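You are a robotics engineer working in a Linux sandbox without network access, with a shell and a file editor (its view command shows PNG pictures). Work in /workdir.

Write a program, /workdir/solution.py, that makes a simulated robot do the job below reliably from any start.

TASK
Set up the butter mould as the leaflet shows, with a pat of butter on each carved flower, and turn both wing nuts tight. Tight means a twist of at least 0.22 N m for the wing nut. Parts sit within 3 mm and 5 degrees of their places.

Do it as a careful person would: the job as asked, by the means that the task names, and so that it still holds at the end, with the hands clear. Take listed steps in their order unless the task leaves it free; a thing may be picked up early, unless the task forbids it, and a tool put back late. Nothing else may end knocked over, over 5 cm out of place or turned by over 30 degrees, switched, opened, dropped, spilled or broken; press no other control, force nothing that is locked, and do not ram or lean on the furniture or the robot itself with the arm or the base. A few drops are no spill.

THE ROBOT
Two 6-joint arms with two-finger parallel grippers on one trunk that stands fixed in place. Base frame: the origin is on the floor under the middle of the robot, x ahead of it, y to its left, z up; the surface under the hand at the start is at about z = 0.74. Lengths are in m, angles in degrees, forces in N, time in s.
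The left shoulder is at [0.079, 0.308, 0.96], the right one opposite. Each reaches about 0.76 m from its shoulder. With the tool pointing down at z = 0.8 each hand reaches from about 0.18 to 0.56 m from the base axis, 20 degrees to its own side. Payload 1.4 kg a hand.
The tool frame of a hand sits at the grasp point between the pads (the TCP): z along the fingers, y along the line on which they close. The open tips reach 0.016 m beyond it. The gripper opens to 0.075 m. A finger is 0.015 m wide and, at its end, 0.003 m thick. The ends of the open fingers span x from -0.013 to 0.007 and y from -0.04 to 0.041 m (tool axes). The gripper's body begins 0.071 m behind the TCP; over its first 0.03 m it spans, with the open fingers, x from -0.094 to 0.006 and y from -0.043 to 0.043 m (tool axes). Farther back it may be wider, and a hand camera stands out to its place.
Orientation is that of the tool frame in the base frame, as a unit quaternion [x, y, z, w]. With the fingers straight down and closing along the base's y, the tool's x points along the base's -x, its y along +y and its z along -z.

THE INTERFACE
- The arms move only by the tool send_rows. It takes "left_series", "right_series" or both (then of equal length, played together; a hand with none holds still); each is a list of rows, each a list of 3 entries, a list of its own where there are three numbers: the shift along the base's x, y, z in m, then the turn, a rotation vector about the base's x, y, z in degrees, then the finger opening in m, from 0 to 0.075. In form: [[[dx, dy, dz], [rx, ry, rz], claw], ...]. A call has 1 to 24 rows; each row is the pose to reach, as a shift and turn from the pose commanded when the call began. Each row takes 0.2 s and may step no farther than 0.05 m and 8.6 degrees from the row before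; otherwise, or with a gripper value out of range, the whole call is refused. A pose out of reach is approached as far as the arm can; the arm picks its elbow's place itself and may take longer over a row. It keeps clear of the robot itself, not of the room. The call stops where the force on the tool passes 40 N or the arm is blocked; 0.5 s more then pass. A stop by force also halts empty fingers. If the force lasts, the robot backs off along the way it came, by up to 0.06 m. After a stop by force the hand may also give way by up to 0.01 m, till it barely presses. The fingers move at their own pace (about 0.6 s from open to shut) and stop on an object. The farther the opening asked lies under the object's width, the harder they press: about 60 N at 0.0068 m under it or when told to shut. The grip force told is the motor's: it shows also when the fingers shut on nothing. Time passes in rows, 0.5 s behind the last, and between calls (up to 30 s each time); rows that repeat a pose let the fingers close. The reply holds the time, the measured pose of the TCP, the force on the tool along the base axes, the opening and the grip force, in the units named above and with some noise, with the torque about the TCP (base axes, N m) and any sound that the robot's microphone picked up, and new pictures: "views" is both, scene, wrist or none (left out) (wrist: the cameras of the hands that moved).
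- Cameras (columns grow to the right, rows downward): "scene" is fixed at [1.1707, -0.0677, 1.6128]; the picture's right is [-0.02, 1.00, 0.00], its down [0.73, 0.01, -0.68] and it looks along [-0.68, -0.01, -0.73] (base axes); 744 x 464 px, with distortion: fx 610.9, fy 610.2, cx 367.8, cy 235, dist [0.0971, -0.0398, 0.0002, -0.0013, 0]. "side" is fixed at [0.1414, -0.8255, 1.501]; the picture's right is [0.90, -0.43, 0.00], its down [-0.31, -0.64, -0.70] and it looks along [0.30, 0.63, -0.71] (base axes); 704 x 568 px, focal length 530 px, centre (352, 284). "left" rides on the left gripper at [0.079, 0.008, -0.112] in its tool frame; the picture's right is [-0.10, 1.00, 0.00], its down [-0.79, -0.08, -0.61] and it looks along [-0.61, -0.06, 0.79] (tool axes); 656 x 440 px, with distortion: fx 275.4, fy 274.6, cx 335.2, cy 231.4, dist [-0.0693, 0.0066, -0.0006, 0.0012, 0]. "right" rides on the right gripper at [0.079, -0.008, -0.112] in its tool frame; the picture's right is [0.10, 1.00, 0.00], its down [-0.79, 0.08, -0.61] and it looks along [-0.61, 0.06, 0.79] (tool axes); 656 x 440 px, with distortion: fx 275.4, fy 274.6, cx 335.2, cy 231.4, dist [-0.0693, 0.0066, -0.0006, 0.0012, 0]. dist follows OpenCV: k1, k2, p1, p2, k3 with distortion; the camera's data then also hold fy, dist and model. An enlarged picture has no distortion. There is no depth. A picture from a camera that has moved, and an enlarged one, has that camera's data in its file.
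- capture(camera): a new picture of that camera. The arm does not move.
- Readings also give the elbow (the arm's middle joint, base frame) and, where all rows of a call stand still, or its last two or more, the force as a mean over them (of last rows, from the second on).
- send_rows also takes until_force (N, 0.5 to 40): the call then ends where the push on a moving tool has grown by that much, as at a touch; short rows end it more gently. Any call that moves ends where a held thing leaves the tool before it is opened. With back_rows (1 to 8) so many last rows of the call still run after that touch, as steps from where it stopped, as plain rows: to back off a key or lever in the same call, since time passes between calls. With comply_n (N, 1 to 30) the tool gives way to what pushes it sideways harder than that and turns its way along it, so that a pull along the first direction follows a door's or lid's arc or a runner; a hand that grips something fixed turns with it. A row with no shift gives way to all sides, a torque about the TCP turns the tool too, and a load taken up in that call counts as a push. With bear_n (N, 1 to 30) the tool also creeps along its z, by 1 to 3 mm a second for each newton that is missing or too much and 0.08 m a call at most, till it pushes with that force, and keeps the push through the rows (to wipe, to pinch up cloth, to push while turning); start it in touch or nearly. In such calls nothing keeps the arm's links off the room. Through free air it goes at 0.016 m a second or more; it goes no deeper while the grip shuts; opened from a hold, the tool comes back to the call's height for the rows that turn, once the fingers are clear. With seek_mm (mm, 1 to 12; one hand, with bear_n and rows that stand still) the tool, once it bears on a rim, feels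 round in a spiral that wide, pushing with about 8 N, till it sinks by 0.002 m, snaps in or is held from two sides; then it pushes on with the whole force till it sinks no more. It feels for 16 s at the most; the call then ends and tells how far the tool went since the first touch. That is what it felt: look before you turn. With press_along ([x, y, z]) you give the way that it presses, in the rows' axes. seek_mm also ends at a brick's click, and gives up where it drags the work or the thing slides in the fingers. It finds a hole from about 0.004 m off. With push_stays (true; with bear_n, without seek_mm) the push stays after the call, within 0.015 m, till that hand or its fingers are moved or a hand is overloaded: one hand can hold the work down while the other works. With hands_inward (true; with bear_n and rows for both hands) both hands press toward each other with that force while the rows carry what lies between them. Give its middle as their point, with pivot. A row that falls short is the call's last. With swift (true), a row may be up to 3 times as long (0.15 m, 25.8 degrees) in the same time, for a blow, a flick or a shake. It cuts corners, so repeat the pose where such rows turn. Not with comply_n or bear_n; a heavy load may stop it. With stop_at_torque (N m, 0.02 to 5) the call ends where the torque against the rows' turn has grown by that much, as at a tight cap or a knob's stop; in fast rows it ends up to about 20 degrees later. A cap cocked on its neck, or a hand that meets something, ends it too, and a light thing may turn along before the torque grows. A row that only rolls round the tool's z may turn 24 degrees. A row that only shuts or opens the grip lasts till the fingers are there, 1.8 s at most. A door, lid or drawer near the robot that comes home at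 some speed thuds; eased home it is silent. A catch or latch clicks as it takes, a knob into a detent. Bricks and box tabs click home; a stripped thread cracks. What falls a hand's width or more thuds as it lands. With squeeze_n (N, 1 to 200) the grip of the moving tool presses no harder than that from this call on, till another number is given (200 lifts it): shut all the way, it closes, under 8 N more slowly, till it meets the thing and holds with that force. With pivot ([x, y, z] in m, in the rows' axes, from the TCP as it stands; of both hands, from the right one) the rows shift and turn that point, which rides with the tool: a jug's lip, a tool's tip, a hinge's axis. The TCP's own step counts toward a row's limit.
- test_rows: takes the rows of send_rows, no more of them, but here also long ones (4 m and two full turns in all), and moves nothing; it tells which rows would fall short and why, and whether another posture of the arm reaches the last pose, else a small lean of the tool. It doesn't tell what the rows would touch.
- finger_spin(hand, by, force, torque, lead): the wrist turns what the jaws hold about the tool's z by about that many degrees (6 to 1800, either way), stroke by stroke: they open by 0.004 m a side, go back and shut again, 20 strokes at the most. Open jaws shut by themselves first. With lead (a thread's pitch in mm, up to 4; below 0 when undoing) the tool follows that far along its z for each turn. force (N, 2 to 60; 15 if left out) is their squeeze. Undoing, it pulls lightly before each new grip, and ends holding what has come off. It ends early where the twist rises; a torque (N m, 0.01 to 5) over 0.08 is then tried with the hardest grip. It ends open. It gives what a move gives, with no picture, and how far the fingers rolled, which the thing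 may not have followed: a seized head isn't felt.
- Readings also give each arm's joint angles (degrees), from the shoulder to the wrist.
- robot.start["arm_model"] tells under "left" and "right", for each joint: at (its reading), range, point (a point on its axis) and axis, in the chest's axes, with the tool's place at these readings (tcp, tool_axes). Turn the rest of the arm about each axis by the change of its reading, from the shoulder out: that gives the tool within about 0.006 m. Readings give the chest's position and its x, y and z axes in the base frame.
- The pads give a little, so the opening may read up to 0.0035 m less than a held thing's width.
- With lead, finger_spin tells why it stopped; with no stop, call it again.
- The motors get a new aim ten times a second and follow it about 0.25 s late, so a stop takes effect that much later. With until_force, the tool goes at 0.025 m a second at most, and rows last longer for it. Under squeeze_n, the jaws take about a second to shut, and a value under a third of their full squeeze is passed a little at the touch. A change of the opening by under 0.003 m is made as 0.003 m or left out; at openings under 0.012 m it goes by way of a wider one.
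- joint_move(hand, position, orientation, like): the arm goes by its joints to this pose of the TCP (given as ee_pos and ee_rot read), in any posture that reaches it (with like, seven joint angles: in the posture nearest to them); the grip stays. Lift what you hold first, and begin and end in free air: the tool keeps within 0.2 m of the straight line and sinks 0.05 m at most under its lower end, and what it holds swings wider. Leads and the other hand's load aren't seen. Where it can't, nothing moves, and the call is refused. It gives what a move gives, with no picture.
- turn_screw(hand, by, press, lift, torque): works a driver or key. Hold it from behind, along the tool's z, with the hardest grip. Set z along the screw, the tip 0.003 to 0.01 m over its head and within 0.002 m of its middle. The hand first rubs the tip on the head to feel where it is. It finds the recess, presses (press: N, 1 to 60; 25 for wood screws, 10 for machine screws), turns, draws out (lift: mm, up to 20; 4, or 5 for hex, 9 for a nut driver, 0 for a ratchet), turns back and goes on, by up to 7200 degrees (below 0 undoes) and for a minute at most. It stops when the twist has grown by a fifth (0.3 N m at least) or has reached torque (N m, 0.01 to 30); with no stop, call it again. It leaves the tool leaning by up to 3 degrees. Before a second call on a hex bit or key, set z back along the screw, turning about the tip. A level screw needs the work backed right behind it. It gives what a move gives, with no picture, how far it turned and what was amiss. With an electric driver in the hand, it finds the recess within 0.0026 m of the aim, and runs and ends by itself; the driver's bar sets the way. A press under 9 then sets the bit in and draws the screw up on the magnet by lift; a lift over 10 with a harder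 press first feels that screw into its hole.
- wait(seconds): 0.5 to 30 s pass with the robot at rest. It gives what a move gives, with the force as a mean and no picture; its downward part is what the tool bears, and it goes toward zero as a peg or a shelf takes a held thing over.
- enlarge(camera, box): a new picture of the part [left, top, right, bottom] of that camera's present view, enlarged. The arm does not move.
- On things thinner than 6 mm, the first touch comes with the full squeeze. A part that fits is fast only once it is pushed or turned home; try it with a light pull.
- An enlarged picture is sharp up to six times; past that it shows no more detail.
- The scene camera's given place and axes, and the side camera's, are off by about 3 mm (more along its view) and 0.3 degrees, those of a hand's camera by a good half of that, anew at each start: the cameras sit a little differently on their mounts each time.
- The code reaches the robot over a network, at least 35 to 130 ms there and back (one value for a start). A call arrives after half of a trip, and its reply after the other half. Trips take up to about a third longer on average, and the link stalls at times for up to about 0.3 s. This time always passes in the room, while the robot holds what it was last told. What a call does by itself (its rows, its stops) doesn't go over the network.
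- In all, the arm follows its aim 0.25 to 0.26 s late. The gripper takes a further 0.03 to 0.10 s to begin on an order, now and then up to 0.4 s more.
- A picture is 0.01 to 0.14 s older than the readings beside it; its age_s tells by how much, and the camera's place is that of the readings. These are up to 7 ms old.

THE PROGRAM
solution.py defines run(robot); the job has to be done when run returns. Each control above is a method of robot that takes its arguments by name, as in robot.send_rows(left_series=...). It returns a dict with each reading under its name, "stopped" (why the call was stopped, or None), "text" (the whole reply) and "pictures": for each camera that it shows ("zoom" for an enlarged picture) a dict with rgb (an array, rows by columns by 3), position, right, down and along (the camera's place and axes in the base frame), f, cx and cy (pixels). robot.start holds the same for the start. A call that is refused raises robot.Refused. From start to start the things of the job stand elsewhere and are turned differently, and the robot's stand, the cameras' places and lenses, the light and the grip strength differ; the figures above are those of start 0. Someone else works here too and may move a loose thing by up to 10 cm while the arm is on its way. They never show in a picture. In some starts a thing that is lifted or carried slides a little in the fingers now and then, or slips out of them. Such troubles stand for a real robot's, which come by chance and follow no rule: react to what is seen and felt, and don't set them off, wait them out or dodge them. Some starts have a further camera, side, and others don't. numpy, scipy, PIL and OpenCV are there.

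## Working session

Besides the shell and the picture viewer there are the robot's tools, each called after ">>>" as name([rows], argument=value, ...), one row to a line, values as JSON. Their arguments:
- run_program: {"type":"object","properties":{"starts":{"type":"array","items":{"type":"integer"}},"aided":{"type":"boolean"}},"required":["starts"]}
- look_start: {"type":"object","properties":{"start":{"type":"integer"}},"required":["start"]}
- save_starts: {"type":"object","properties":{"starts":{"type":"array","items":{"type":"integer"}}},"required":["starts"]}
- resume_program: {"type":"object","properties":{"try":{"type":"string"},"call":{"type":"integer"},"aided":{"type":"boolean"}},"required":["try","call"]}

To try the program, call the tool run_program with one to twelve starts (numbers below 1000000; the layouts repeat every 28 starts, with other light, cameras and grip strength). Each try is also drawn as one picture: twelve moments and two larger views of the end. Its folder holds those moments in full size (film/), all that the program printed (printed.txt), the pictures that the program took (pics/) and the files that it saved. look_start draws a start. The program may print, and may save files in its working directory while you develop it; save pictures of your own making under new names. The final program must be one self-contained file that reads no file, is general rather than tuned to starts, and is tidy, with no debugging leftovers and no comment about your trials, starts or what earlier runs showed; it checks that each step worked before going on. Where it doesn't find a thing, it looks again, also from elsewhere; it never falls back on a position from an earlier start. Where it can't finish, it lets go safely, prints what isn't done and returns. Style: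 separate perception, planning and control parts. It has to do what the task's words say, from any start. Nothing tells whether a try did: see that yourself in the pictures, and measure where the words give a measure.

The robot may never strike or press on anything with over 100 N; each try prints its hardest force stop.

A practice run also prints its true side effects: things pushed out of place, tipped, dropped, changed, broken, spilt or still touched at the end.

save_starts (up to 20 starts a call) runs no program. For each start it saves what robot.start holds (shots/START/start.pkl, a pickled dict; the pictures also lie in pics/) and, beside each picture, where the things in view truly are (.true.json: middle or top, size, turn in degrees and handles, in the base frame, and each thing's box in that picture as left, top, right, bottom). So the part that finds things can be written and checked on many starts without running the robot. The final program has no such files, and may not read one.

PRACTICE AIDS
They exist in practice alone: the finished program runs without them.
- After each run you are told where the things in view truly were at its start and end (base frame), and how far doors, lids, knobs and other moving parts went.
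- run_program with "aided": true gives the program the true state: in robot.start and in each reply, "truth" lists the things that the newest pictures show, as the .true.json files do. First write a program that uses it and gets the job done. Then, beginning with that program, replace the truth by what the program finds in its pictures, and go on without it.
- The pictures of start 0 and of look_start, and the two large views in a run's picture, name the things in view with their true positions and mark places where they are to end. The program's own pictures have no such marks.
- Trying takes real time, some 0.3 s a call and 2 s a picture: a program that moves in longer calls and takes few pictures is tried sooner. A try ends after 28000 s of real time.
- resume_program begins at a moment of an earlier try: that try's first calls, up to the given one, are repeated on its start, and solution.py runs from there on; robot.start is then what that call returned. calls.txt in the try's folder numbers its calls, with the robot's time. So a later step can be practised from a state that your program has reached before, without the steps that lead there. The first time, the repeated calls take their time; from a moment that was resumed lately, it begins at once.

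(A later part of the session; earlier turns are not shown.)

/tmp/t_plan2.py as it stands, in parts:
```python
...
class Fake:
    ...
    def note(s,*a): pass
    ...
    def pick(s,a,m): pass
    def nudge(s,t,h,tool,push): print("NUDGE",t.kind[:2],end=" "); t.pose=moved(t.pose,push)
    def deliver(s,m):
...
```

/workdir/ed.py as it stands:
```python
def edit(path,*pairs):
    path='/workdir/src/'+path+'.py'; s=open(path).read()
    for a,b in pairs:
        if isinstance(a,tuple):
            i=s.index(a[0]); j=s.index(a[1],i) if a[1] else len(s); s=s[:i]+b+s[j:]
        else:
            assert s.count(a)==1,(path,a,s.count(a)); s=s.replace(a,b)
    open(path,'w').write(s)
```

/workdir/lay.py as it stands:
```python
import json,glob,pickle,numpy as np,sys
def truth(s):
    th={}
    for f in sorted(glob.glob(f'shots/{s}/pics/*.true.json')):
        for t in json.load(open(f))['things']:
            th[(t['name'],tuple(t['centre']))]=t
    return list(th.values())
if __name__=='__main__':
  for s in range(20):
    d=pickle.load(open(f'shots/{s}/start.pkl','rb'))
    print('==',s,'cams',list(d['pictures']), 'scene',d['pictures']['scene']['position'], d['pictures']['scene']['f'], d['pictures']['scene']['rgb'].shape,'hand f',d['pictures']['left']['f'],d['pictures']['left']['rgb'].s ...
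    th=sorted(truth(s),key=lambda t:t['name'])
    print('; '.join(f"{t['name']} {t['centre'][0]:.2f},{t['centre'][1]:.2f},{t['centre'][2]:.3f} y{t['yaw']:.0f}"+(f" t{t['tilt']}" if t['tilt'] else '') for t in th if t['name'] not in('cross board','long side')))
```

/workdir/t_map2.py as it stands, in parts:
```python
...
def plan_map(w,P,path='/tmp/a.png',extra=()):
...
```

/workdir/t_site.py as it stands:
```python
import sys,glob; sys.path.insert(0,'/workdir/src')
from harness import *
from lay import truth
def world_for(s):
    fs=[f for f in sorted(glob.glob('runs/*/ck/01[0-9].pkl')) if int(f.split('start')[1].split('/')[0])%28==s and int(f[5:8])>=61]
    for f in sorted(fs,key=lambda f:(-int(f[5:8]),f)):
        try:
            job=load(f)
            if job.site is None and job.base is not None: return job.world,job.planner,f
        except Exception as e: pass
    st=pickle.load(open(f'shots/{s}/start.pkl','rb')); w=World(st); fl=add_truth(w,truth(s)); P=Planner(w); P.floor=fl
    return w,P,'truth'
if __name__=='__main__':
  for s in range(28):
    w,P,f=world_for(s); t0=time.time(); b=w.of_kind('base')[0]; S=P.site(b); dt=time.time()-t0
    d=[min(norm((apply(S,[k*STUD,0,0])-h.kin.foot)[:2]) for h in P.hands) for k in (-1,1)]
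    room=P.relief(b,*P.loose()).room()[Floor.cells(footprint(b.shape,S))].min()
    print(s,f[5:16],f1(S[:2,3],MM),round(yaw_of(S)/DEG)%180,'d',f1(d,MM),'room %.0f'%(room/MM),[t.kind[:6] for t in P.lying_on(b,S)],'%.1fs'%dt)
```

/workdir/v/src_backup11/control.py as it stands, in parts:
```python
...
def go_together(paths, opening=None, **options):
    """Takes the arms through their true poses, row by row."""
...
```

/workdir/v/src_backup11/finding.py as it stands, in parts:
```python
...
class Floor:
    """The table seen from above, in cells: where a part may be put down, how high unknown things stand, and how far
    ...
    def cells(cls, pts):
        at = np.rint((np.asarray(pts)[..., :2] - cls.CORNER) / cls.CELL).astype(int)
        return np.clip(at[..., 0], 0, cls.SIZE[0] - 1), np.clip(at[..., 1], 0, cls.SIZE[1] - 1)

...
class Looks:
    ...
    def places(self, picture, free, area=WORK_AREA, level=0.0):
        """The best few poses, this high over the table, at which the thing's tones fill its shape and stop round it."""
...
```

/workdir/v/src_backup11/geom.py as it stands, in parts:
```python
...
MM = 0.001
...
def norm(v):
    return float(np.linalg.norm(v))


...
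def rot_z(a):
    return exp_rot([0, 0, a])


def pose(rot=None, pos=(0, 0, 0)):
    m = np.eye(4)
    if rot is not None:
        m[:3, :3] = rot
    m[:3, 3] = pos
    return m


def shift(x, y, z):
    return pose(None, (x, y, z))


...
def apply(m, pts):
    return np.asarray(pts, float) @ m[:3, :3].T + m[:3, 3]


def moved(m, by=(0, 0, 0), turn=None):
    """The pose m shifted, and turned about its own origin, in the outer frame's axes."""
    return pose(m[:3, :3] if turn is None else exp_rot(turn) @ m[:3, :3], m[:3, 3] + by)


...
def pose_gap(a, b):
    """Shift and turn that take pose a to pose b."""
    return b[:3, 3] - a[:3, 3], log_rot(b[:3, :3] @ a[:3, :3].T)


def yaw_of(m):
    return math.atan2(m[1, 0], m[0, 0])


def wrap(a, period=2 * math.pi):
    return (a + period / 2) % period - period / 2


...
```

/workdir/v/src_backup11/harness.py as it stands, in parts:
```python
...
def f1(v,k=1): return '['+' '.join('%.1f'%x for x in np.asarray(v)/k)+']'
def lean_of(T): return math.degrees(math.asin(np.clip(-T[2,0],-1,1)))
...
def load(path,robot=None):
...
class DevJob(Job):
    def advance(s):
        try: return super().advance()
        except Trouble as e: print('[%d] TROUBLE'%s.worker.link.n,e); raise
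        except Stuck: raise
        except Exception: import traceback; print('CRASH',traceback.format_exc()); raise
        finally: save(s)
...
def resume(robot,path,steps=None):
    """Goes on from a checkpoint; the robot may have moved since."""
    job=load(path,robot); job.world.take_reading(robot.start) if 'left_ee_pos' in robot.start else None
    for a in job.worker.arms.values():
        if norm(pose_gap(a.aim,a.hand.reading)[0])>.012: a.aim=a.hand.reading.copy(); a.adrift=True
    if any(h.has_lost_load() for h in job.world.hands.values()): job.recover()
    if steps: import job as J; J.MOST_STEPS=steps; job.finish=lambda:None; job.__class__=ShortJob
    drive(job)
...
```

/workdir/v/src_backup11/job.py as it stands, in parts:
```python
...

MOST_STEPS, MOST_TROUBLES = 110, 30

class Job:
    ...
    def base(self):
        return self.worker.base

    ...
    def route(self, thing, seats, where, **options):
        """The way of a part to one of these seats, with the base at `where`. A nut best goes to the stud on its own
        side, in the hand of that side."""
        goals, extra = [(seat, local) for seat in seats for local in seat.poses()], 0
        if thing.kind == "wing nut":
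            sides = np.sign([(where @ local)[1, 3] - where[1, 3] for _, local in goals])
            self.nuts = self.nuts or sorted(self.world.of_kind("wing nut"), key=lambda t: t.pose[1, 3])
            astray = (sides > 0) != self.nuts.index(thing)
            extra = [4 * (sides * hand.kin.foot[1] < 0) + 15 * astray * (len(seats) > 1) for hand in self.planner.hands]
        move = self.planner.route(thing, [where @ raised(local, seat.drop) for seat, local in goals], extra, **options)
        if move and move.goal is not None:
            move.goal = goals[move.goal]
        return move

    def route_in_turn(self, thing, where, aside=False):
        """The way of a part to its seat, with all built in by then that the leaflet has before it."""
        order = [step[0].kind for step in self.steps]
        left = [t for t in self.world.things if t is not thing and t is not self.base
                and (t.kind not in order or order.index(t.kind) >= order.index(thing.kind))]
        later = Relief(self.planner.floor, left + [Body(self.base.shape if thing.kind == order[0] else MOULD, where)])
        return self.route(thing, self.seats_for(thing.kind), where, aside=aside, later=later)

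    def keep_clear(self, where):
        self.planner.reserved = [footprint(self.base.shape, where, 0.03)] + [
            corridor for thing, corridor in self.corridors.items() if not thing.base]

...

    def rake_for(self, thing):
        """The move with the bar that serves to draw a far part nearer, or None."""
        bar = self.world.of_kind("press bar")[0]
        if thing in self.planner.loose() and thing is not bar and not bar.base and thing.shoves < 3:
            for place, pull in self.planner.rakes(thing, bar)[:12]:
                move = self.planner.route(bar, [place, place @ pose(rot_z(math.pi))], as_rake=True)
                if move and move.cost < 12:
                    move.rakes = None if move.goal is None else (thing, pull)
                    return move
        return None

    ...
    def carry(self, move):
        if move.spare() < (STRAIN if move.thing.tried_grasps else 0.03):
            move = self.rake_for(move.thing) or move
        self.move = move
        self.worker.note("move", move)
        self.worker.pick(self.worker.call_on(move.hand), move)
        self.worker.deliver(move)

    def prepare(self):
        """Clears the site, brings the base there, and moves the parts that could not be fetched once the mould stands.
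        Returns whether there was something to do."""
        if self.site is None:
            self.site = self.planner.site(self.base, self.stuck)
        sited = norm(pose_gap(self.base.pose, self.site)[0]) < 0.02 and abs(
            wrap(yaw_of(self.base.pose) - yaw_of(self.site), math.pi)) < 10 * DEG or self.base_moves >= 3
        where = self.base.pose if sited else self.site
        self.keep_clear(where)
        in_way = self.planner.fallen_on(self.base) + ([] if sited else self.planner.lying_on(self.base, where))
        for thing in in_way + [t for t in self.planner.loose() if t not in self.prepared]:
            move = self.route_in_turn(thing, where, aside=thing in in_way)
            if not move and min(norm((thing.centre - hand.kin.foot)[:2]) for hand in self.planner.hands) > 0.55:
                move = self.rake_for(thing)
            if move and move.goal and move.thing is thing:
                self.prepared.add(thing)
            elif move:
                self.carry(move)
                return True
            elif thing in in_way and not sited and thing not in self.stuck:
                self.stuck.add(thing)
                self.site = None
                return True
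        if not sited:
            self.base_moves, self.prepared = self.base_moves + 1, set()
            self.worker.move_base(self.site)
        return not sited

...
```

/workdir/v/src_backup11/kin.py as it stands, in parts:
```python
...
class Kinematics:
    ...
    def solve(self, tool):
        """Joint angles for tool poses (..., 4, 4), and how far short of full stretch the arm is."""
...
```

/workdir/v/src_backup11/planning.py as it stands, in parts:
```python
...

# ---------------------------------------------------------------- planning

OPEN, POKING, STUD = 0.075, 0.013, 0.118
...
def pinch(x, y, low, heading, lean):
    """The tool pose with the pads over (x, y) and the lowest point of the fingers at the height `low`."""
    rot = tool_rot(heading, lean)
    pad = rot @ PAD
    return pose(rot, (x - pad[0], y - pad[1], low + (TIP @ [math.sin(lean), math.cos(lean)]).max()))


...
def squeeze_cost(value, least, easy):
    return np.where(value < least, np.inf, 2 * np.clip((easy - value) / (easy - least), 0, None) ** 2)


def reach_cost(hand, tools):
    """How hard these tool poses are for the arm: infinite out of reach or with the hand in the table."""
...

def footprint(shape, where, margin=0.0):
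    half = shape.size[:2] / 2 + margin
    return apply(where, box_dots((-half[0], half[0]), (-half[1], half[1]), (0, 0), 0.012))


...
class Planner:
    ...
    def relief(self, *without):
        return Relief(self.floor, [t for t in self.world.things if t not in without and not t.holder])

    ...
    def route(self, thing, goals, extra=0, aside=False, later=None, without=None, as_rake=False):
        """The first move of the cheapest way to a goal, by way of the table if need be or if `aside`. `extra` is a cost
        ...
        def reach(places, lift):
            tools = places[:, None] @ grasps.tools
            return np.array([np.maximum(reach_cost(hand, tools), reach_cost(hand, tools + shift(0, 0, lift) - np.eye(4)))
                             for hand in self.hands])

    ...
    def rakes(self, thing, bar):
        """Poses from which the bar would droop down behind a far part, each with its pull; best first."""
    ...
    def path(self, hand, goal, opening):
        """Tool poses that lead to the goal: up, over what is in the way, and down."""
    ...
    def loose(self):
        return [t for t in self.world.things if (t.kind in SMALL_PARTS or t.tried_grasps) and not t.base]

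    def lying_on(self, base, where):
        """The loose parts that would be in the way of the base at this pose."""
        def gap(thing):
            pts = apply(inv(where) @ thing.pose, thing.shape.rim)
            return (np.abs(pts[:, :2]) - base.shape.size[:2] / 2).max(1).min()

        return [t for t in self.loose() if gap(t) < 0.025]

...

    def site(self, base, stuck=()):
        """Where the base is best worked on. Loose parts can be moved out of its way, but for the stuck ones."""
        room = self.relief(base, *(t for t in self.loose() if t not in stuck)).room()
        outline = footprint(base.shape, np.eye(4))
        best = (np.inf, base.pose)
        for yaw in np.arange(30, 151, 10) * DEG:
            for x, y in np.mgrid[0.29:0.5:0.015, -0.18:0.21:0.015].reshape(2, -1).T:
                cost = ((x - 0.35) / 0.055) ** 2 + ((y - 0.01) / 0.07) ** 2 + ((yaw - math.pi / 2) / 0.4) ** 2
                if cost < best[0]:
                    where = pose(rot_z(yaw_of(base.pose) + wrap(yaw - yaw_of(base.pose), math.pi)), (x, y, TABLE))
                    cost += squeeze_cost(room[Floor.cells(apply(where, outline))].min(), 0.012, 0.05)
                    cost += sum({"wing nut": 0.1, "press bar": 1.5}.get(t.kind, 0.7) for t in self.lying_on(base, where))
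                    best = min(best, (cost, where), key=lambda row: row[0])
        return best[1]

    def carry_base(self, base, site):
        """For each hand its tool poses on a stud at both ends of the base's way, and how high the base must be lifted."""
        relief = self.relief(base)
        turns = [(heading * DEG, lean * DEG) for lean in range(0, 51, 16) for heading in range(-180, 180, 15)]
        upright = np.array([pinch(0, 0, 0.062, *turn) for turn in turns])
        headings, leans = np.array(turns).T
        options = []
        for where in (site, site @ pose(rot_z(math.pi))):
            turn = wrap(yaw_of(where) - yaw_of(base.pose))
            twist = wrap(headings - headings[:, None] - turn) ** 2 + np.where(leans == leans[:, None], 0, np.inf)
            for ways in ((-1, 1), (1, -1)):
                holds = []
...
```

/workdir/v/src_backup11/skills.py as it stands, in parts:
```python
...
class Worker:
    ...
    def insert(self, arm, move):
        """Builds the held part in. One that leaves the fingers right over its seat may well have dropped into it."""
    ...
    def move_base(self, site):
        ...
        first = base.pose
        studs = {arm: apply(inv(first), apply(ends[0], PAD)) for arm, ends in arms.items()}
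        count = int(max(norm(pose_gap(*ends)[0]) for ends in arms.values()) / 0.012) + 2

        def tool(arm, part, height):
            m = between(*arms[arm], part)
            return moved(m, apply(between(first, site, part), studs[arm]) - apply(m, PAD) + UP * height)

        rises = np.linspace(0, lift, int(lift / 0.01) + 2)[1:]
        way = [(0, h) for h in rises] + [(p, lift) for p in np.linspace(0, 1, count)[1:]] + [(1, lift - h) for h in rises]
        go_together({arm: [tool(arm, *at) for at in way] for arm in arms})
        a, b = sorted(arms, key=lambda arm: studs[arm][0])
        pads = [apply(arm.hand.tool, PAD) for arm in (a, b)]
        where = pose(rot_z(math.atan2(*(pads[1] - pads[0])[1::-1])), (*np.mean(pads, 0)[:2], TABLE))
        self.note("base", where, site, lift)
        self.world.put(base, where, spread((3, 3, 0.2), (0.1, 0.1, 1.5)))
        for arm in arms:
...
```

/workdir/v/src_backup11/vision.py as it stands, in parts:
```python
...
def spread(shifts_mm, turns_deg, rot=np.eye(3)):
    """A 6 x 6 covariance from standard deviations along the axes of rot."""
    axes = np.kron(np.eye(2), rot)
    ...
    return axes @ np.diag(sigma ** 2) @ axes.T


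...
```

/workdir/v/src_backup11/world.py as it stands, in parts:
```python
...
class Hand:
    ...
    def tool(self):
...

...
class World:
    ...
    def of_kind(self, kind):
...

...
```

```bash
cd /workdir; cat > /tmp/e.py <<'E'
from ed import edit
edit('planning', (('    def site(self, base, stuck=()):','    def carry_base('), '''    def site(self, base, stuck=()):
        """Where the base is best worked on: across the middle, with both studs in reach of an upright hand.
        Loose parts can be moved out of its way, but for the stuck ones."""
        def nut_cost(hand, way):
            studs = np.column_stack([x + way * STUD * np.cos(yaw), y + way * STUD * np.sin(yaw)])
            distances = np.arange(0.1, 0.8, 0.01)
            spare = hand.kin.solve(np.array([pinch(hand.kin.foot[0] + d, hand.kin.foot[1], 0.125, 0, 0) for d in distances]))[1]
            return 2 * squeeze_cost(np.interp(np.linalg.norm(studs - hand.kin.foot[:2], axis=1), distances, spare), 0, 0.045)

        room = self.relief(base, *(t for t in self.loose() if t not in stuck)).room()
        outline = footprint(base.shape, np.eye(4))
        x, y, yaw = np.mgrid[0.29:0.5:0.015, -0.36:0.37:0.015, 0:math.pi:10 * DEG].reshape(3, -1)
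        costs = ((x - 0.35) / 0.055) ** 2 + np.minimum(((y - 0.01) / 0.07) ** 2, 3 + 20 * abs(y))
        costs += ((yaw - math.pi / 2) / 0.4) ** 2
        costs += sum(np.min([nut_cost(hand, way) for hand in self.hands], axis=0) for way in (-1, 1))
        best = (np.inf, base.pose)
        for i in np.argsort(costs):
            if costs[i] < best[0]:
                where = pose(rot_z(yaw_of(base.pose) + wrap(yaw[i] - yaw_of(base.pose), math.pi)), (x[i], y[i], TABLE))
                cost = costs[i] + squeeze_cost(room[Floor.cells(apply(where, outline))].min(), 0.012, 0.05)
                if cost < best[0]:
                    cost += sum({"wing nut": 0.1, "press bar": 1.5}.get(t.kind, 0.7) for t in self.lying_on(base, where))
                    best = min(best, (cost, where), key=lambda row: row[0])
        return best[1]

'''))
E
python /tmp/e.py 2>&1 || PYTHONPATH=. python /tmp/e.py; grep -n "def pinch" -A5 src/planning.py; python t_site.py > /tmp/site1.txt; diff <(sed 's/ [0-9.]*s$//' /tmp/site0.txt) <(sed 's/ [0-9.]*s$//' /tmp/site1.txt); awk '{print $NF}' /tmp/site1.txt | tr '\n' ' '
```

```text
57:def pinch(x, y, low, heading, lean):
58-    """The tool pose with the pads over (x, y) and the lowest point of the fingers at the height `low`."""
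59-    rot = tool_rot(heading, lean)
60-    pad = rot @ PAD
61-    return pose(rot, (x - pad[0], y - pad[1], low + (TIP @ [math.sin(lean), math.cos(lean)]).max()))
62-
1,28c1,28
< 0  [320.0 -30.0] 90 d [335.5 301.3] room 15 ['pressi', 'pressi']
< 1 076_start57 [380.0 90.0] 100 d [436.9 313.9] room 35 ['wing n', 'wing n']
< 2 076_start58 [305.0 15.0] 90 d [314.3 296.4] room 30 ['press ']
< 3 075_start59 [380.0 0.0] 90 d [368.0 368.1] room 44 ['wing n', 'wing n']
< 4 063_start4/ [440.0 30.0] 100 d [391.0 454.0] room 29 ['pressi']
< 5 075_start89 [350.0 45.0] 90 d [368.3 320.7] room 45 []
< 6 063_start34 [365.0 75.0] 90 d [398.9 323.2] room 42 ['pressi', 'wing n', 'wing n']
< 7 066_start63 [365.0 -60.0] 90 d [328.6 389.5] room 40 ['wing n', 'press ', 'wing n', 'pressi']
< 8 063_start36 [365.0 15.0] 90 d [363.1 347.7] room 44 ['wing n', 'pressi']
< 9 066_start65 [395.0 0.0] 90 d [381.2 381.3] room 38 []
< 10 066_start66 [365.0 45.0] 90 d [380.1 334.4] room 36 ['wing n', 'wing n']
< 11  [410.0 15.0] 100 d [370.2 420.5] room 42 ['wing n', 'wing n']
< 12 075_start68 [425.0 15.0] 70 d [383.4 441.2] room 25 []
< 13 075_start69 [455.0 15.0] 90 d [441.3 428.9] room 30 ['pressi', 'wing n']
< 14 066_start42 [365.0 -45.0] 90 d [334.3 380.1] room 36 ['wing n']
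< 15 062_start43 [380.0 15.0] 100 d [343.9 394.5] room 36 ['pressi', 'wing n', 'wing n']
< 16 076_start72 [380.0 -60.0] 90 d [342.4 401.1] room 34 ['wing n', 'wing n']
< 17 076_start73 [410.0 15.0] 90 d [401.5 387.7] room 34 ['wing n']
< 18 061_start18 [365.0 90.0] 90 d [408.7 318.6] room 38 ['wing n', 'pressi']
< 19 063_start19 [380.0 45.0] 100 d [410.2 329.9] room 39 []
< 20 080_start20 [395.0 -60.0] 90 d [356.4 413.2] room 19 ['pressi', 'wing n']
< 21 080_start21 [365.0 15.0] 90 d [363.0 347.8] room 50 []
< 22 080_start22 [500.0 -60.0] 80 d [437.3 520.9] room 13 ['press ', 'wing n']
< 23 080_start23 [380.0 -45.0] 100 d [367.7 376.9] room 26 ['wing n']
< 24  [350.0 -45.0] 90 d [368.4 320.6] room 22 ['press ']
< 25  [395.0 -60.0] 80 d [430.9 337.9] room 21 ['wing n', 'wing n']
< 26  [350.0 15.0] 90 d [334.7 350.7] room 50 ['wing n']
< 27  [350.0 30.0] 90 d [359.2 327.5] room 42 ['press ', 'wing n', 'wing n']
---
> 0  [470.0 -93.0] 88 d [497.2 415.7] room 34 ['pressi', 'wing n']
> 1 076_start57 [533.0 209.3] 83 d [504.0 487.6] room 80 []
> 2 076_start58 [380.6 160.6] 9 d [257.9 453.4] room 26 []
> 3 075_start59 [477.8 -13.1] 93 d [456.3 455.6] room 58 []
> 4 063_start4/ [368.2 198.8] 4 d [220.0 435.7] room 47 []
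> 5 075_start89 [481.6 91.7] 94 d [510.4 422.4] room 38 []
> 6 063_start34 [505.4 105.1] 93 d [535.7 445.4] room 38 []
> 7 066_start63 [521.4 -42.1] 99 d [501.0 496.6] room 44 []
> 8 063_start36 [535.8 106.4] 80 d [539.4 502.9] room 75 []
> 9 066_start65 [459.8 -16.4] 99 d [451.2 429.9] room 25 []
> 10 066_start66 [478.0 51.5] 94 d [486.9 429.3] room 42 ['pressi']
> 11  [597.0 -18.0] 93 d [567.3 567.4] room 36 []
> 12 075_start68 [492.8 111.4] 96 d [533.7 426.2] room 40 []
> 13 075_start69 [638.2 -2.1] 94 d [613.9 598.7] room 22 []
> 14 066_start42 [471.9 -86.3] 97 d [437.3 479.8] room 26 []
> 15 062_start43 [463.9 135.8] 178 d [327.5 548.6] room 18 []
> 16 076_start72 [506.9 -55.5] 90 d [464.9 505.4] room 30 []
> 17 076_start73 [484.9 -27.6] 95 d [462.3 464.3] room 0 []
> 18 061_start18 [514.7 34.7] 90 d [504.4 477.2] room 33 ['pressi']
> 19 063_start19 [398.1 58.2] 150 d [531.9 298.2] room 42 []
> 20 080_start20 [574.1 -147.5] 78 d [491.8 600.8] room 48 []
> 21 080_start21 [434.9 -3.9] 107 d [447.5 391.2] room 25 []
> 22 080_start22 [420.0 229.8] 8 d [257.8 479.9] room 32 []
> 23 080_start23 [474.5 -67.0] 88 d [426.5 486.9] room 54 []
> 24  [493.0 -51.0] 101 d [473.2 474.5] room 18 []
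> 25  [548.0 -109.0] 91 d [566.3 495.4] room 58 []
> 26  [442.0 25.0] 98 d [398.4 449.6] room 62 []
> 27  [547.0 -57.0] 92 d [506.8 538.9] room 32 []
0.0s 0.0s 0.0s 0.0s 0.0s 0.0s 0.0s 0.0s 0.0s 0.0s 0.0s 0.0s 0.0s 0.0s 0.0s 0.0s 0.0s 0.0s 0.0s 0.0s 0.0s 0.0s 0.0s 0.0s 0.0s 0.0s 0.0s 0.0s 
```

```bash
cd /workdir; python - <<'E'
from ed import edit
edit('planning', ('''            distances = np.arange(0.1, 0.8, 0.01)
            spare = hand.kin.solve(np.array([pinch(hand.kin.foot[0] + d, hand.kin.foot[1], 0.125, 0, 0) for d in distances]))[1]
            return 2 * squeeze_cost(np.interp(np.linalg.norm(studs - hand.kin.foot[:2], axis=1), distances, spare), 0, 0.045)
''','''            foot, distances = hand.kin.foot[:2], np.arange(0.1, 0.8, 0.01)
            spare = hand.kin.solve(np.array([pinch(foot[0] + d, foot[1], TABLE + 0.125, 0, 0) for d in distances]))[1]
            return 2 * squeeze_cost(np.interp(np.linalg.norm(studs - foot, axis=1), distances, spare), -5 * MM, 0.035)
'''))
E
python t_site.py > /tmp/site1.txt; diff <(sed 's/ [0-9.]*s$//' /tmp/site0.txt) <(sed 's/ [0-9.]*s$//' /tmp/site1.txt); awk '{print $NF}' /tmp/site1.txt | tr '\n' ' '
```

```text
1,2c1,2
< 0  [320.0 -30.0] 90 d [335.5 301.3] room 15 ['pressi', 'pressi']
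< 1 076_start57 [380.0 90.0] 100 d [436.9 313.9] room 35 ['wing n', 'wing n']
---
> 0  [320.0 -30.0] 90 d [335.5 301.3] room 16 ['pressi', 'pressi']
> 1 076_start57 [365.0 75.0] 100 d [415.8 304.6] room 22 ['wing n', 'wing n']
5c5
< 4 063_start4/ [440.0 30.0] 100 d [391.0 454.0] room 29 ['pressi']
---
> 4 063_start4/ [440.0 15.0] 90 d [428.0 415.1] room 24 ['pressi']
13,14c13,14
< 12 075_start68 [425.0 15.0] 70 d [383.4 441.2] room 25 []
< 13 075_start69 [455.0 15.0] 90 d [441.3 428.9] room 30 ['pressi', 'wing n']
---
> 12 075_start68 [410.0 0.0] 70 d [362.8 433.8] room 16 []
> 13 075_start69 [440.0 15.0] 90 d [427.9 415.2] room 16 ['pressi', 'wing n']
23c23
< 22 080_start22 [500.0 -60.0] 80 d [437.3 520.9] room 13 ['press ', 'wing n']
---
> 22 080_start22 [350.0 270.0] 90 d [325.4 303.0] room 18 ['wing n']
0.2s 0.1s 0.1s 0.1s 0.2s 0.0s 0.1s 0.2s 0.1s 0.1s 0.1s 0.1s 0.1s 0.2s 0.1s 0.1s 0.1s 0.1s 0.1s 0.1s 0.2s 0.0s 0.5s 0.1s 0.1s 0.1s 0.0s 0.1s 
```

```bash
cd /workdir; grep -h "\] base \[" runs/06[1-9]*/log.txt runs/07*/log.txt runs/080*/log.txt | awk '{print}' | python3 -c "
import sys,re
for l in sys.stdin:
    n=[float(x) for x in re.findall(r'-?\d+\.\d+',l.split('base',1)[1])]
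    print('%.0f %.0f %.1f lift %.2f'%(n[0]-n[4],n[1]-n[5],(n[3]-n[7]+90)%180-90,n[8]),end=' | ')
"; tail -12 src/skills.py
```

```text
2 -3 1.0 lift 0.00 | 7 -1 -1.4 lift 0.00 | -0 2 5.9 lift 0.00 | 1 4 0.1 lift 0.00 | 0 7 -6.4 lift 0.00 | -0 5 1.4 lift 0.00 | -6 14 -9.6 lift 0.00 | -7 2 -5.4 lift 0.00 | -2 0 5.5 lift 0.00 | 3 -1 0.8 lift 0.00 | -11 1 -2.2 lift 0.05 | -10 2 -2.5 lift 0.05 | 6 1 3.1 lift 0.00 | 5 0 0.8 lift 0.00 | -3 1 1.7 lift 0.03 | 7 -0 1.6 lift 0.00 | 2 -1 2.5 lift 0.00 | 2 -1 0.1 lift 0.00 | 5 0 2.7 lift 0.00 | 6 -2 -0.3 lift 0.00 | 8 0 2.8 lift 0.00 | 0 2 0.5 lift 0.00 | 4 -2 1.5 lift 0.00 | 3 1 0.6 lift 0.00 | -9 -2 0.5 lift 0.02 | 2 1 -4.7 lift 0.00 | 8 3 2.5 lift 0.00 | -10 -4 2.1 lift 0.02 | 5 -2 1.3 lift 0.00 | 7 -2 2.5 lift 0.00 | -11 2 -2.2 lift 0.05 | 7 -0 -0.8 lift 0.00 |         way = [(0, h) for h in rises] + [(p, lift) for p in np.linspace(0, 1, count)[1:]] + [(1, lift - h) for h in rises]
        go_together({arm: [tool(arm, *at) for at in way] for arm in arms})
        a, b = sorted(arms, key=lambda arm: studs[arm][0])
        pads = [apply(arm.hand.tool, PAD) for arm in (a, b)]
        where = pose(rot_z(math.atan2(*(pads[1] - pads[0])[1::-1])), (*np.mean(pads, 0)[:2], TABLE))
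        self.note("base", where, site, lift)
        self.world.put(base, where, spread((3, 3, 0.2), (0.1, 0.1, 1.5)))
        for arm in arms:
            arm.grip(0.045, 2)
        go_together({arm: arm.straight(raised(arm.hand.tool, 0.08)) for arm in arms}, views="wrist")
        for arm in arms:
            self.watch(arm, base)
```

```bash
cd /workdir; python - <<'E'
from ed import edit
edit('planning', (('    def site(self, base, stuck=()):','        room = self.relief(base, *('), '''    def site(self, base, stuck=()):
        """Where the base is best worked on: across the middle, with both studs in reach.
        Loose parts can be moved out of its way, but for the stuck ones."""
'''),
('''        costs += sum(np.min([nut_cost(hand, way) for hand in self.hands], axis=0) for way in (-1, 1))
''','''        for way in (-STUD, STUD):
            studs = np.column_stack([x + way * np.cos(yaw), y + way * np.sin(yaw)])
            costs += np.min([turning_cost(hand, studs) for hand in self.hands], axis=0)
'''),
('''def footprint(shape''','''def turning_cost(hand, studs):
    """How hard it is for the upright hand to turn a nut on studs at these places."""
    foot, distances = hand.kin.foot[:2], np.arange(0.1, 0.8, 0.01)
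    spare = hand.kin.solve(np.array([pinch(foot[0] + d, foot[1], TABLE + 0.125, 0, 0) for d in distances]))[1]
    return squeeze_cost(np.interp(np.linalg.norm(studs[:, :2] - foot, axis=1), distances, spare), -2 * MM, 0.028)


def footprint(shape'''))
edit('job', ('''            sides = np.sign([(where @ local)[1, 3] - where[1, 3] for _, local in goals])
''','''            studs = np.array([(where @ local)[:3, 3] for _, local in goals])
            sides = np.sign(studs[:, 1] - where[1, 3])
'''),
('''            extra = [4 * (sides * hand.kin.foot[1] < 0) + 15 * astray * (len(seats) > 1) for hand in self.planner.hands]
''','''            extra = [4 * (sides * hand.kin.foot[1] < 0) + np.minimum(turning_cost(hand, studs), 30)
                     + 15 * astray * (len(seats) > 1) for hand in self.planner.hands]
'''),
(('    def rake_for(self, thing):','    def nudge('),'''    def rake_for(self, thing, limit=40):
        """The move with the bar that serves to draw a far part nearer, or None if there is none under this cost."""
        bar, reserved, moves = self.world.of_kind("press bar")[0], self.planner.reserved, []
        if thing in self.planner.loose() and thing is not bar and not bar.base and thing.shoves < 3:
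            for place, pull in self.planner.rakes(thing, bar)[:12]:
                swept = [footprint(thing.shape, moved(thing.pose, pull * part), 0.02) for part in (0, 1)]
                self.planner.reserved = reserved + [np.vstack(swept)]
                move = self.planner.route(bar, [place, place @ pose(rot_z(math.pi))], as_rake=True)
                self.planner.reserved = reserved
                if move and move.cost < limit:
                    move.rakes = None if move.goal is None else (thing, pull)
                    moves.append(move)
                    if move.cost < EASY_RAKE:
                        break
        return min(moves, key=lambda move: round(move.cost / 2), default=None)

'''),
('MOST_STEPS, MOST_TROUBLES = 110, 30','MOST_STEPS, MOST_TROUBLES, EASY_RAKE = 110, 30, 12'),
('self.rake_for(move.thing) or move','self.rake_for(move.thing, EASY_RAKE) or move'),
('''        for thing in in_way + [t for t in self.planner.loose() if t not in self.prepared]:
            move = self.route_in_turn(thing, where, aside=thing in in_way)
            if not move and min(norm((thing.centre - hand.kin.foot)[:2]) for hand in self.planner.hands) > 0.55:
''','''        others = [t for t in self.planner.loose() if t not in self.prepared]
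        for thing in sorted(in_way + others, key=lambda t: self.planner.distance(t) < 0.68):
            move = self.route_in_turn(thing, where, aside=thing in in_way)
            if not move and self.planner.distance(thing) > 0.55:
'''))
edit('planning',('''    def lying_on(self, base, where):''','''    def distance(self, thing):
        return min(norm((thing.centre - hand.kin.foot)[:2]) for hand in self.hands)

    def lying_on(self, base, where):'''))
edit('skills',(('''        rises = np.linspace(0, lift''','''        self.world.put(base, where, spread((3, 3, 0.2)'''),'''        def held_at():
            pads = [apply(arm.hand.tool, PAD) for arm in sorted(arms, key=lambda arm: studs[arm][0])]
            return pose(rot_z(math.atan2(*(pads[1] - pads[0])[1::-1])), (*np.mean(pads, 0)[:2], TABLE))

        rises = np.linspace(0, lift, int(lift / 0.01) + 2)[1:]
        way = [(0, h) for h in rises] + [(p, lift) for p in np.linspace(0, 1, count)[1:]]
        go_together({arm: [tool(arm, *at) for at in way] for arm in arms})
        self.note("base", held_at(), site, lift)
        site = moved(site, *(0.8 * miss for miss in pose_gap(held_at(), site)))
        go_together({arm: [tool(arm, 1, lift - h) for h in (0, 0, *rises)] for arm in arms})
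        self.note("base", held_at(), site, lift)
'''),
('self.world.put(base, where, spread((3, 3, 0.2)','self.world.put(base, held_at(), spread((3, 3, 0.2)'))
E
grep -n "^def moved" -A6 src/geom.py; grep -n "^def pose_gap" -A5 src/geom.py
python t_site.py > /tmp/site1.txt; diff <(sed 's/ [0-9.]*s$//' /tmp/site0.txt) <(sed 's/ [0-9.]*s$//' /tmp/site1.txt)
cat > t_plan3.py <<'E'
"""Plans the whole job on each layout; with seeds, a loose part is moved by up to 10 cm at some moment."""
import sys; args=sys.argv[1:]; sys.argv=sys.argv[:1]
from t_plan2 import *
from t_site import world_for
from t_map2 import plan_map
import io, contextlib
def disturb(w,P,rng):
    for _ in range(200):
        c=[t for t in P.loose() if not t.base]
        if not c: return
        t=c[rng.integers(len(c))]; a=rng.uniform(0,2*math.pi); d=rng.uniform(.05,.1)*np.array([math.cos(a),math.sin(a),0])
        m=moved(t.pose,d); room=P.relief(t).room()
        if all(room[Floor.cells(apply(moved(t.pose,d*k),t.shape.rim))].min()>.004 for k in(1,)):
            t.pose=m; print('<<%s %s d%.0f>>'%(t.kind[:3],f1(m[:2,3],MM),P.distance(t)/MM),end=' '); return
for a in args:
    s,seed=(a.split(':')+['0'])[:2]; s,seed=int(s),int(seed)
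    w,P,f=world_for(s)
    for t in w.things: t.lost=False; t.tried_grasps=[]
    rng=np.random.default_rng(seed*100+s); when=rng.integers(0,14) if seed else -1
    out=io.StringIO(); t0=time.time()
    with contextlib.redirect_stdout(out):
        job=Job(Fake(w,P))
        try:
            for k in range(45):
                if k==when: disturb(w,P,rng)
                if not job.advance(): break
            else: print('LOOP',end=' ')
        except Stuck as e: print('FAIL',e,end=' '); plan_map(w,P,'/tmp/f%d_%d.png'%(s,seed))
    import re
    print(a,re.sub(r'\n.*?(?=~wi|\.[ .a-zA-Z~<]|\.$|wi[LR]|\.\n)','',out.getvalue()).replace('\n',' '),'n%d %.0fs'%(k,time.time()-t0),flush=True)
E
sed -i 's/        if t.kind=="wing nut": print("\\n  "/        if 0: print("\\n  "/' t_plan2.py
(python t_plan3.py 22 0 1 2 3 4 5 6 7 8 9 10 11 12 > /tmp/p1.txt 2>&1 &); python t_plan3.py 23 13 14 15 16 17 18 19 20 21 24 25 26 27 > /tmp/p2.txt 2>&1; sleep 8; cat /tmp/p1.txt /tmp/p2.txt
```

```text
66:def moved(m, by=(0, 0, 0), turn=None):
67-    """The pose m shifted, and turned about its own origin, in the outer frame's axes."""
68-    return pose(m[:3, :3] if turn is None else exp_rot(turn) @ m[:3, :3], m[:3, 3] + by)
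69-
70-
71-def about(point, rot):
72-    """The turn about this point."""
76:def pose_gap(a, b):
77-    """Shift and turn that take pose a to pose b."""
78-    return b[:3, 3] - a[:3, 3], log_rot(b[:3, :3] @ a[:3, :3].T)
79-
80-
81-def yaw_of(m):
1c1
< 0  [320.0 -30.0] 90 d [335.5 301.3] room 15 ['pressi', 'pressi']
---
> 0  [320.0 -30.0] 90 d [335.5 301.3] room 16 ['pressi', 'pressi']
5c5
< 4 063_start4/ [440.0 30.0] 100 d [391.0 454.0] room 29 ['pressi']
---
> 4 063_start4/ [440.0 30.0] 90 d [435.1 409.3] room 25 ['pressi']
14c14
< 13 075_start69 [455.0 15.0] 90 d [441.3 428.9] room 30 ['pressi', 'wing n']
---
> 13 075_start69 [455.0 0.0] 90 d [434.8 435.0] room 30 ['pressi', 'wing n']
23c23
< 22 080_start22 [500.0 -60.0] 80 d [437.3 520.9] room 13 ['press ', 'wing n']
---
> 22 080_start22 [350.0 270.0] 90 d [325.4 303.0] room 18 ['wing n']
22 ~prr(9,0.0) RAKE ca r c4.5 picklean 53 along 122 spare 271/66 pull [-108.8 -71.1] ~wil(30,0.2) ~prr(9,0.0) ~cal!(27,0.2) ~wil_(39,0.0) ~wir(-9,0.2) ~wil(40,0.0) ~wil(20,0.0) BASE [350.0 270.0] 90 (0.023, 'gap 71', '0s') .~car(40,0.1) caL29:0.7 ........prL58:10.5 ..wiL0:5.9  n25 14s
0 ~prl(20,0.0) ~prr(9,0.0) ~cal!(54,0.2) ~wir_!(35,8.4) ~wir(-9,0.2) ~wir_(29,7.9) ~wir(-9,0.0) BASE [320.0 -30.0] -90 (0.073, 'gap 102', '0s') .............. n22 6s
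1 ~wir_!(47,0.0) ~wir(40,0.0) ~cal!(47,0.2) ~wir(-9,0.0) BASE [380.0 90.0] 100 (0.0, 'gap 125', '0s') .caR29:1.8 ......buR29:1.8 ....~wir(0,0.0) ~wil(20,0.1) . n21 9s
2 ~prr(30,0.0) ~wil_(39,0.0) ~wil(-9,0.1) ~cal!(48,0.0) ~wil(-20,0.0) BASE [305.0 15.0] 90 (0.0, 'gap 78', '1s') .caR20:0.7 ............ n20 5s
3 ~wir(29,0.8) ~wir(-9,0.0) BASE [380.0 0.0] 90 (0.0, 'gap 91', '0s') ...........prR9:1.2 .. n17 3s
4 ~prl(20,0.0) ~wil_!(-11,0.0) ~wil(-9,0.0) BASE [440.0 30.0] 90 (0.051, 'gap 62', '1s') .~car(40,0.0) ......buR20:1.3 ...prR29:0.9 .~wil(-19,0.0) . n20 9s
5 ~wir(40,0.0) ~wil_(-10,0.0) ~wil(-9,0.0) BASE [350.0 45.0] 90 (0.0, 'gap 98', '0s') ...........prL29:1.5 .. n18 5s
6 ~prr(10,0.0) ~wil_(29,0.0) ~wir(-9,0.2) ~wil(-19,0.0) BASE [365.0 75.0] 90 (0.0, 'gap 100', '0s') .~cal(40,0.1) ............. n20 8s
7 ~wir(-19,0.0) ~prr(29,0.0) ~wil_(15,0.0) ~prr(10,0.0) ~wil(-9,0.0) BASE [365.0 -60.0] 90 (0.0, 'gap 94', '0s') .~cal(40,0.0) ....crR40:1.4 ....prR40:0.7 ... n21 5s
8 ~wil_(30,0.0) ~prr(10,0.0) ~wil(-9,0.2) ~wir_(40,0.0) ~wir(-9,0.0) BASE [365.0 15.0] 90 (0.047, 'gap 90', '0s') caL20:1.0 ~car(40,0.0) ............. n21 5s
9 RAKE wi r c3.5 picklean 30 along 120 spare 288/70 pull [-86.8 -96.8] ~wir(40,0.0) ~wil(-9,0.0) BASE [395.0 0.0] 90 (0.0, 'gap 91', '0s') ..........prL40:0.9 ... n18 4s
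10 ~wil(-19,0.0) ~wir(-9,0.0) ~car!(55,0.1) ~wil(20,0.2) BASE [365.0 45.0] 90 (0.0, 'gap 98', '0s') ...........prR20:0.8 .. n19 4s
11 ~cal!(48,13.1) ~wil_(29,0.0) ~wir(48,0.0) ~wil(-9,0.0) ~wil(20,0.0) BASE [410.0 15.0] -80 (0.0, 'gap 100', '0s') .caL20:1.8 ........prR40:0.8 ... n20 5s
12 ~wir(-10,0.0) ~wil(-19,0.0) BASE [425.0 15.0] 70 (0.0, 'gap 105', '0s') .~car(40,0.2) .......buR40:2.4 .prL40:1.0 prR20:2.7 .wiL0:1.0  n18 4s
23 ~wir(39,0.0) ~wil_!(19,0.0) ~wil(-29,0.0) BASE [380.0 -45.0] 100 (0.0, 'gap 106', '0s') ~prr(39,0.3) RAKE ca r c16.3 picklean 47 along 122 spare 88/19 pull [-129.5 -11.2] ~car!(41,0.1) .....crR40:1.5 .....prR-19:2.6 .. n21 9s
13 ~prr(20,0.0) ~wir_(15,0.0) ~wir(-9,0.0) ~wil_(14,0.0) ~wil(-19,0.0) BASE [455.0 0.0] 90 (0.0, 'gap 107', '0s') caR40:1.7 RAKE ca l c4.7 picklean 46 along 122 spare 58/121 pull [-65.3 -25.1] caL29:2.4 ...crL40:1.3 ....prR40:1.0 ... n21 4s
14 ~wil(39,0.1) ~wil(20,0.0) ~wir_(39,0.0) ~wir(-9,0.0) BASE [365.0 -45.0] 90 (0.0, 'gap 102', '0s') ..........prR49:1.4 ... n19 4s
15 ~prr(10,0.0) ~wil(40,0.0) ~wir(-20,0.0) RAKE ca l c4.5 picklean 52 along 122 spare 217/68 pull [-90.8 41.9] BASE [380.0 15.0] -80 (0.029, 'gap 74', '2s') .~cal(47,0.1) ............. n20 7s
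16 ~wir(-9,0.0) ~wir(-20,0.0) ~wir(40,0.0) BASE [380.0 -60.0] 90 (0.0, 'gap 91', '0s') .caR29:1.7 ...crL40:1.4 ....~prr(10,0.2) RAKE pr r c4.7 picklean 53 along 122 spare 93/69 pull [-127.7 -24.2] prR40:1.0 ... n20 8s
17 ~wir_(30,0.0) ~wil(40,0.0) ~wil(20,0.0) ~wir(-9,0.0) BASE [410.0 15.0] 90 (0.023, 'gap 91', '0s') caL29:1.9 ~prr(20,0.0) RAKE ca r c5.1 picklean 47 along 122 spare 307/73 pull [-94.5 -32.7] caR40:2.2 ............ n21 8s
18 RAKE ca l c4.4 picklean 52 along 122 spare 190/81 pull [-129.0 -16.0] ~wil(39,0.0) ~prr(30,0.0) ~wir_(47,7.5) ~wir(-9,0.0) BASE [365.0 90.0] 90 (0.0, 'gap 96', '0s') .~prr(10,0.0) RAKE ca l c3.4 picklean 29 along 120 spare 83/82 pull [-69.9 3.6] ~cal!(21,0.1) .........prR49:1.2 ... n23 11s
19 ~wil_(-20,0.0) ~wil(-9,0.0) ~wil_(-19,0.0) ~wil(-9,0.0) BASE [380.0 45.0] 100 (0.0, 'gap 91', '1s') caR29:1.3 caL40:2.1 ......buR20:1.5 ..... n19 5s
20 ~prr(19,0.0) ~wir(-9,0.0) ~cal!(48,0.2) ~wir(29,0.0) BASE [395.0 -60.0] 90 (0.0, 'gap 106', '0s') caR40:1.5 ....crL40:1.5 ....RAKE pr r c4.2 picklean 46 along 122 spare 250/65 pull [-124.2 38.5] prR40:1.0 ... n20 6s
21 ~car!(54,0.2) ~wil(-19,0.0) ~wir(40,0.2) BASE [365.0 15.0] 90 (0.0, 'gap 102', '0s') ...........prR20:1.7 .. n18 4s
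24 ~prr(9,0.0) ~wil_(-9,0.1) ~wil(-9,0.2) ~wil(20,0.0) ~wir(29,0.0) BASE [350.0 -45.0] -90 (0.0, 'gap 102', '0s') .~cal!(40,0.1) .....crL29:1.1 ...prR40:0.9 ... n21 7s
25 ~wir(-9,0.4) ~wir(-9,0.0) RAKE ca l c3.9 picklean 40 along 121 spare 50/114 pull [-69.2 -10.7] BASE [395.0 -60.0] -100 (0.0, 'gap 105', '0s') .caL20:10.4 ....crL29:2.1 ...prL40:0.7 ... n18 3s
26 ~wir_(-19,0.0) ~wil_(15,0.0) ~wil(-9,0.0) ~wil(40,0.1) ~wir(-9,0.0) BASE [350.0 15.0] -90 (0.0, 'gap 97', '0s') caR29:1.2 ~cal!(27,0.0) ............. n21 6s
27 ~prr(9,0.0) ~wil(-9,0.0) ~wil_(15,0.0) ~wil(-9,0.0) BASE [350.0 30.0] 90 (0.051, 'gap 89', '0s') ..........prR40:0.9 ... n19 3s
```

```bash
cd /workdir; (python t_plan3.py $(for k in 1 2 3; do for s in $(seq 0 27); do echo -n "$s:$k "; done; done) > /tmp/q1.txt 2>&1 &) ; cat > t_s2.py <<'E'
import sys; sys.path.insert(0,'/workdir/src')
from harness import *
for p in ('runs/080_start23/ck/012.pkl','runs/080_start23/ck/100.pkl'):
    job=load(p); P=job.planner; w=job.world
    t=max(w.of_kind('carved plate'),key=lambda t:t.pose[0,3]); bar=w.of_kind('press bar')[0]
    if job.site is None: job.site=P.site(job.base)
    job.keep_clear(job.site)
    R=P.rakes(t,bar); print(len(R))
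    for place,pull in R[:12]:
        m=P.route(bar,[place,place@pose(rot_z(math.pi))],as_rake=True)
        G=GRASPS['press bar']; tools=np.array([place,place@pose(rot_z(math.pi))])[:,None]@G.tools
        ok=np.abs(G.tools[:,0,3])>.1; T=tools[0][ok][:5]
        print('  ',f1(pull,MM),m and (round(m.cost,1),m.goal,round(lean_of(m.thing.pose@m.tool))),f1(P.hands[1].kin.solve(T)[1],MM),f1(P.hands[1].kin.solve(T+shift(0,0,.04)-np.eye(4))[1],MM),f1(reach_cost(P.hands[1],T)),f1(reach_cost(P.hands[1],T+shift(0,0,.04)-np.eye(4))),[round(lean_of(x)) for x in T],f1(T[-1][:3,3],MM))
    m=job.rake_for(t); print('rake_for',m and (m.cost,m.goal,f1(m.place[:3,3],MM)))
E
python t_s2.py
```

```text
20
   [-117.9 -54.8 0.0] None [-112.2 -77.8 -42.6 -17.8 3.4] [-126.1 -92.3 -57.2 -32.2 -10.6] [inf inf inf inf 12.3] [inf inf inf inf inf] [12, 22, 32, 39, 45] [665.7 -423.6 913.5]
   [-106.6 -74.4 0.0] None [-125.9 -97.6 -68.7 -48.4 -30.9] [-139.5 -111.6 -82.8 -62.2 -44.4] [inf inf inf inf inf] [inf inf inf inf inf] [12, 22, 32, 39, 45] [674.9 -446.6 913.5]
   [-129.5 -11.2 0.0] (np.float64(17.4), None, 30) [-96.2 -54.4 -11.5 18.5 43.9] [-110.4 -69.3 -26.7 3.5 29.2] [inf inf inf 10.2 0.2] [inf inf inf 12.2 8.8] [12, 22, 32, 39, 45] [656.9 -376.6 913.5]
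   [-129.5 11.5 0.0] (np.float64(16.7), None, 30) [-93.8 -51.0 -7.2 23.5 49.4] [-108.1 -66.0 -22.4 8.5 34.7] [inf inf inf 9.5 0.2] [inf inf inf 11.5 8.1] [12, 22, 32, 39, 45] [657.0 -353.0 913.5]
   [-125.6 -33.5 0.0] (np.float64(19.3), None, 30) [-102.4 -63.4 -23.4 4.6 28.4] [-116.4 -78.1 -38.3 -10.1 14.1] [inf inf inf 12.1 8.9] [inf inf inf inf 10.8] [12, 22, 32, 39, 45] [659.8 -400.2 913.5]
   [-82.0 -57.3 0.0] None [-125.9 -97.6 -68.7 -48.4 -30.9] [-139.5 -111.6 -82.8 -62.2 -44.4] [inf inf inf inf inf] [inf inf inf inf inf] [12, 22, 32, 39, 45] [674.9 -446.6 913.5]
   [-90.7 -42.1 0.0] None [-112.2 -77.8 -42.6 -17.8 3.4] [-126.1 -92.3 -57.2 -32.2 -10.6] [inf inf inf inf 12.3] [inf inf inf inf inf] [12, 22, 32, 39, 45] [665.7 -423.6 913.5]
   [-99.6 -8.6 0.0] (np.float64(17.4), None, 30) [-96.2 -54.4 -11.5 18.5 43.9] [-110.4 -69.3 -26.7 3.5 29.2] [inf inf inf 10.2 0.2] [inf inf inf 12.2 8.8] [12, 22, 32, 39, 45] [656.9 -376.6 913.5]
   [-96.6 -25.8 0.0] (np.float64(19.3), None, 30) [-102.4 -63.4 -23.4 4.6 28.4] [-116.4 -78.1 -38.3 -10.1 14.1] [inf inf inf 12.1 8.9] [inf inf inf inf 10.8] [12, 22, 32, 39, 45] [659.8 -400.2 913.5]
   [-57.4 -40.1 0.0] None [-125.9 -97.6 -68.7 -48.4 -30.9] [-139.5 -111.6 -82.8 -62.2 -44.4] [inf inf inf inf inf] [inf inf inf inf inf] [12, 22, 32, 39, 45] [674.9 -446.6 913.5]
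   [-63.5 -29.5 0.0] None [-112.2 -77.8 -42.6 -17.8 3.4] [-126.1 -92.3 -57.2 -32.2 -10.6] [inf inf inf inf 12.3] [inf inf inf inf inf] [12, 22, 32, 39, 45] [665.7 -423.6 913.5]
   [-67.6 -18.0 0.0] (np.float64(19.3), None, 30) [-102.4 -63.4 -23.4 4.6 28.4] [-116.4 -78.1 -38.3 -10.1 14.1] [inf inf inf 12.1 8.9] [inf inf inf inf 10.8] [12, 22, 32, 39, 45] [659.8 -400.2 913.5]
rake_for None
9
   [-96.8 25.3 0.0] (np.float64(14.0), np.int64(1), 53) [-99.8 -58.0 -15.1 15.0 40.3] [-113.9 -72.8 -30.1 0.1 25.8] [inf inf inf 10.7 7.5] [inf inf inf 12.7 9.2] [12, 22, 32, 39, 45] [665.0 -325.2 913.7]
   [-125.8 32.8 0.0] (np.float64(14.0), np.int64(1), 53) [-99.8 -58.0 -15.1 15.0 40.3] [-113.9 -72.8 -30.1 0.1 25.8] [inf inf inf 10.7 7.5] [inf inf inf 12.7 9.2] [12, 22, 32, 39, 45] [665.0 -325.2 913.7]
   [-67.7 17.7 0.0] (np.float64(14.0), np.int64(1), 53) [-99.8 -58.0 -15.1 15.0 40.3] [-113.9 -72.8 -30.1 0.1 25.8] [inf inf inf 10.7 7.5] [inf inf inf 12.7 9.2] [12, 22, 32, 39, 45] [665.0 -325.2 913.7]
   [-63.6 29.2 0.0] (np.float64(15.9), np.int64(1), 53) [-105.0 -66.1 -26.1 1.9 25.7] [-119.1 -80.7 -41.0 -12.8 11.4] [inf inf inf 12.5 9.2] [inf inf inf inf 11.1] [12, 22, 32, 39, 45] [670.9 -301.8 913.7]
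   [-90.9 41.7 0.0] (np.float64(15.9), np.int64(1), 53) [-105.0 -66.1 -26.1 1.9 25.7] [-119.1 -80.7 -41.0 -12.8 11.4] [inf inf inf 12.5 9.2] [inf inf inf inf 11.1] [12, 22, 32, 39, 45] [670.9 -301.8 913.7]
   [-57.6 39.8 0.0] None [-114.3 -80.0 -44.8 -20.1 1.1] [-128.2 -94.4 -59.4 -34.4 -12.9] [inf inf inf inf 12.6] [inf inf inf inf inf] [12, 22, 32, 39, 45] [680.0 -278.8 913.7]
   [-69.8 5.7 0.0] (np.float64(13.4), np.int64(1), 53) [-98.4 -55.6 -11.8 19.0 44.8] [-112.6 -70.5 -26.9 4.0 30.2] [inf inf inf 10.1 0.2] [inf inf inf 12.2 8.7] [12, 22, 32, 39, 45] [662.2 -348.8 913.7]
   [-99.7 8.1 0.0] (np.float64(13.4), np.int64(1), 53) [-98.4 -55.6 -11.8 19.0 44.8] [-112.6 -70.5 -26.9 4.0 30.2] [inf inf inf 10.1 0.2] [inf inf inf 12.2 8.7] [12, 22, 32, 39, 45] [662.2 -348.8 913.7]
   [-69.7 -6.5 0.0] (np.float64(14.1), np.int64(1), 53) [-100.8 -59.0 -16.1 14.0 39.3] [-114.9 -73.8 -31.1 -0.9 24.8] [inf inf inf 10.8 7.6] [inf inf inf 12.9 9.4] [12, 22, 32, 39, 45] [662.3 -372.4 913.7]
rake_for (np.float64(13.97919804515267), np.int64(1), '[780.4 -355.4 879.7]')
```

```bash
cd /workdir; sed -i 's/moved(thing.pose, pull \* part), 0.02) for part/moved(thing.pose, pull * part)) for part/' src/job.py; python t_plan3.py 23; cat > solution.py <<'E'
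import sys; sys.path.insert(0,'/workdir/src')
from harness import *
def run(robot): resume(robot,'/workdir/runs/080_start23/ck/100.pkl',4)
E
sed -n 96,104p runs/080_start23/calls.txt | cut -c1-150; cat /tmp/q1.txt | grep -c .; grep -E "FAIL|LOOP|Trace" /tmp/q1.txt
```

```text
23 ~wir(39,0.0) ~wil_!(19,0.0) ~wil(-29,0.0) BASE [380.0 -45.0] 100 (0.0, 'gap 106', '0s') ~prr(39,0.3) RAKE ca r c16.3 picklean 47 along 122 spare 88/19 pull [-129.5 -11.2] ~car!(41,0.1) .....crR40:1.5 .....prR-19:2.6 .. n21 10s
96 298.8 s send_rows
97 301.6 s send_rows
98 302.9 s send_rows
99 304.5 s send_rows
100 306.5 s send_rows
101 312.8 s send_rows
102 314.9 s send_rows
103 319.4 s send_rows
3
```

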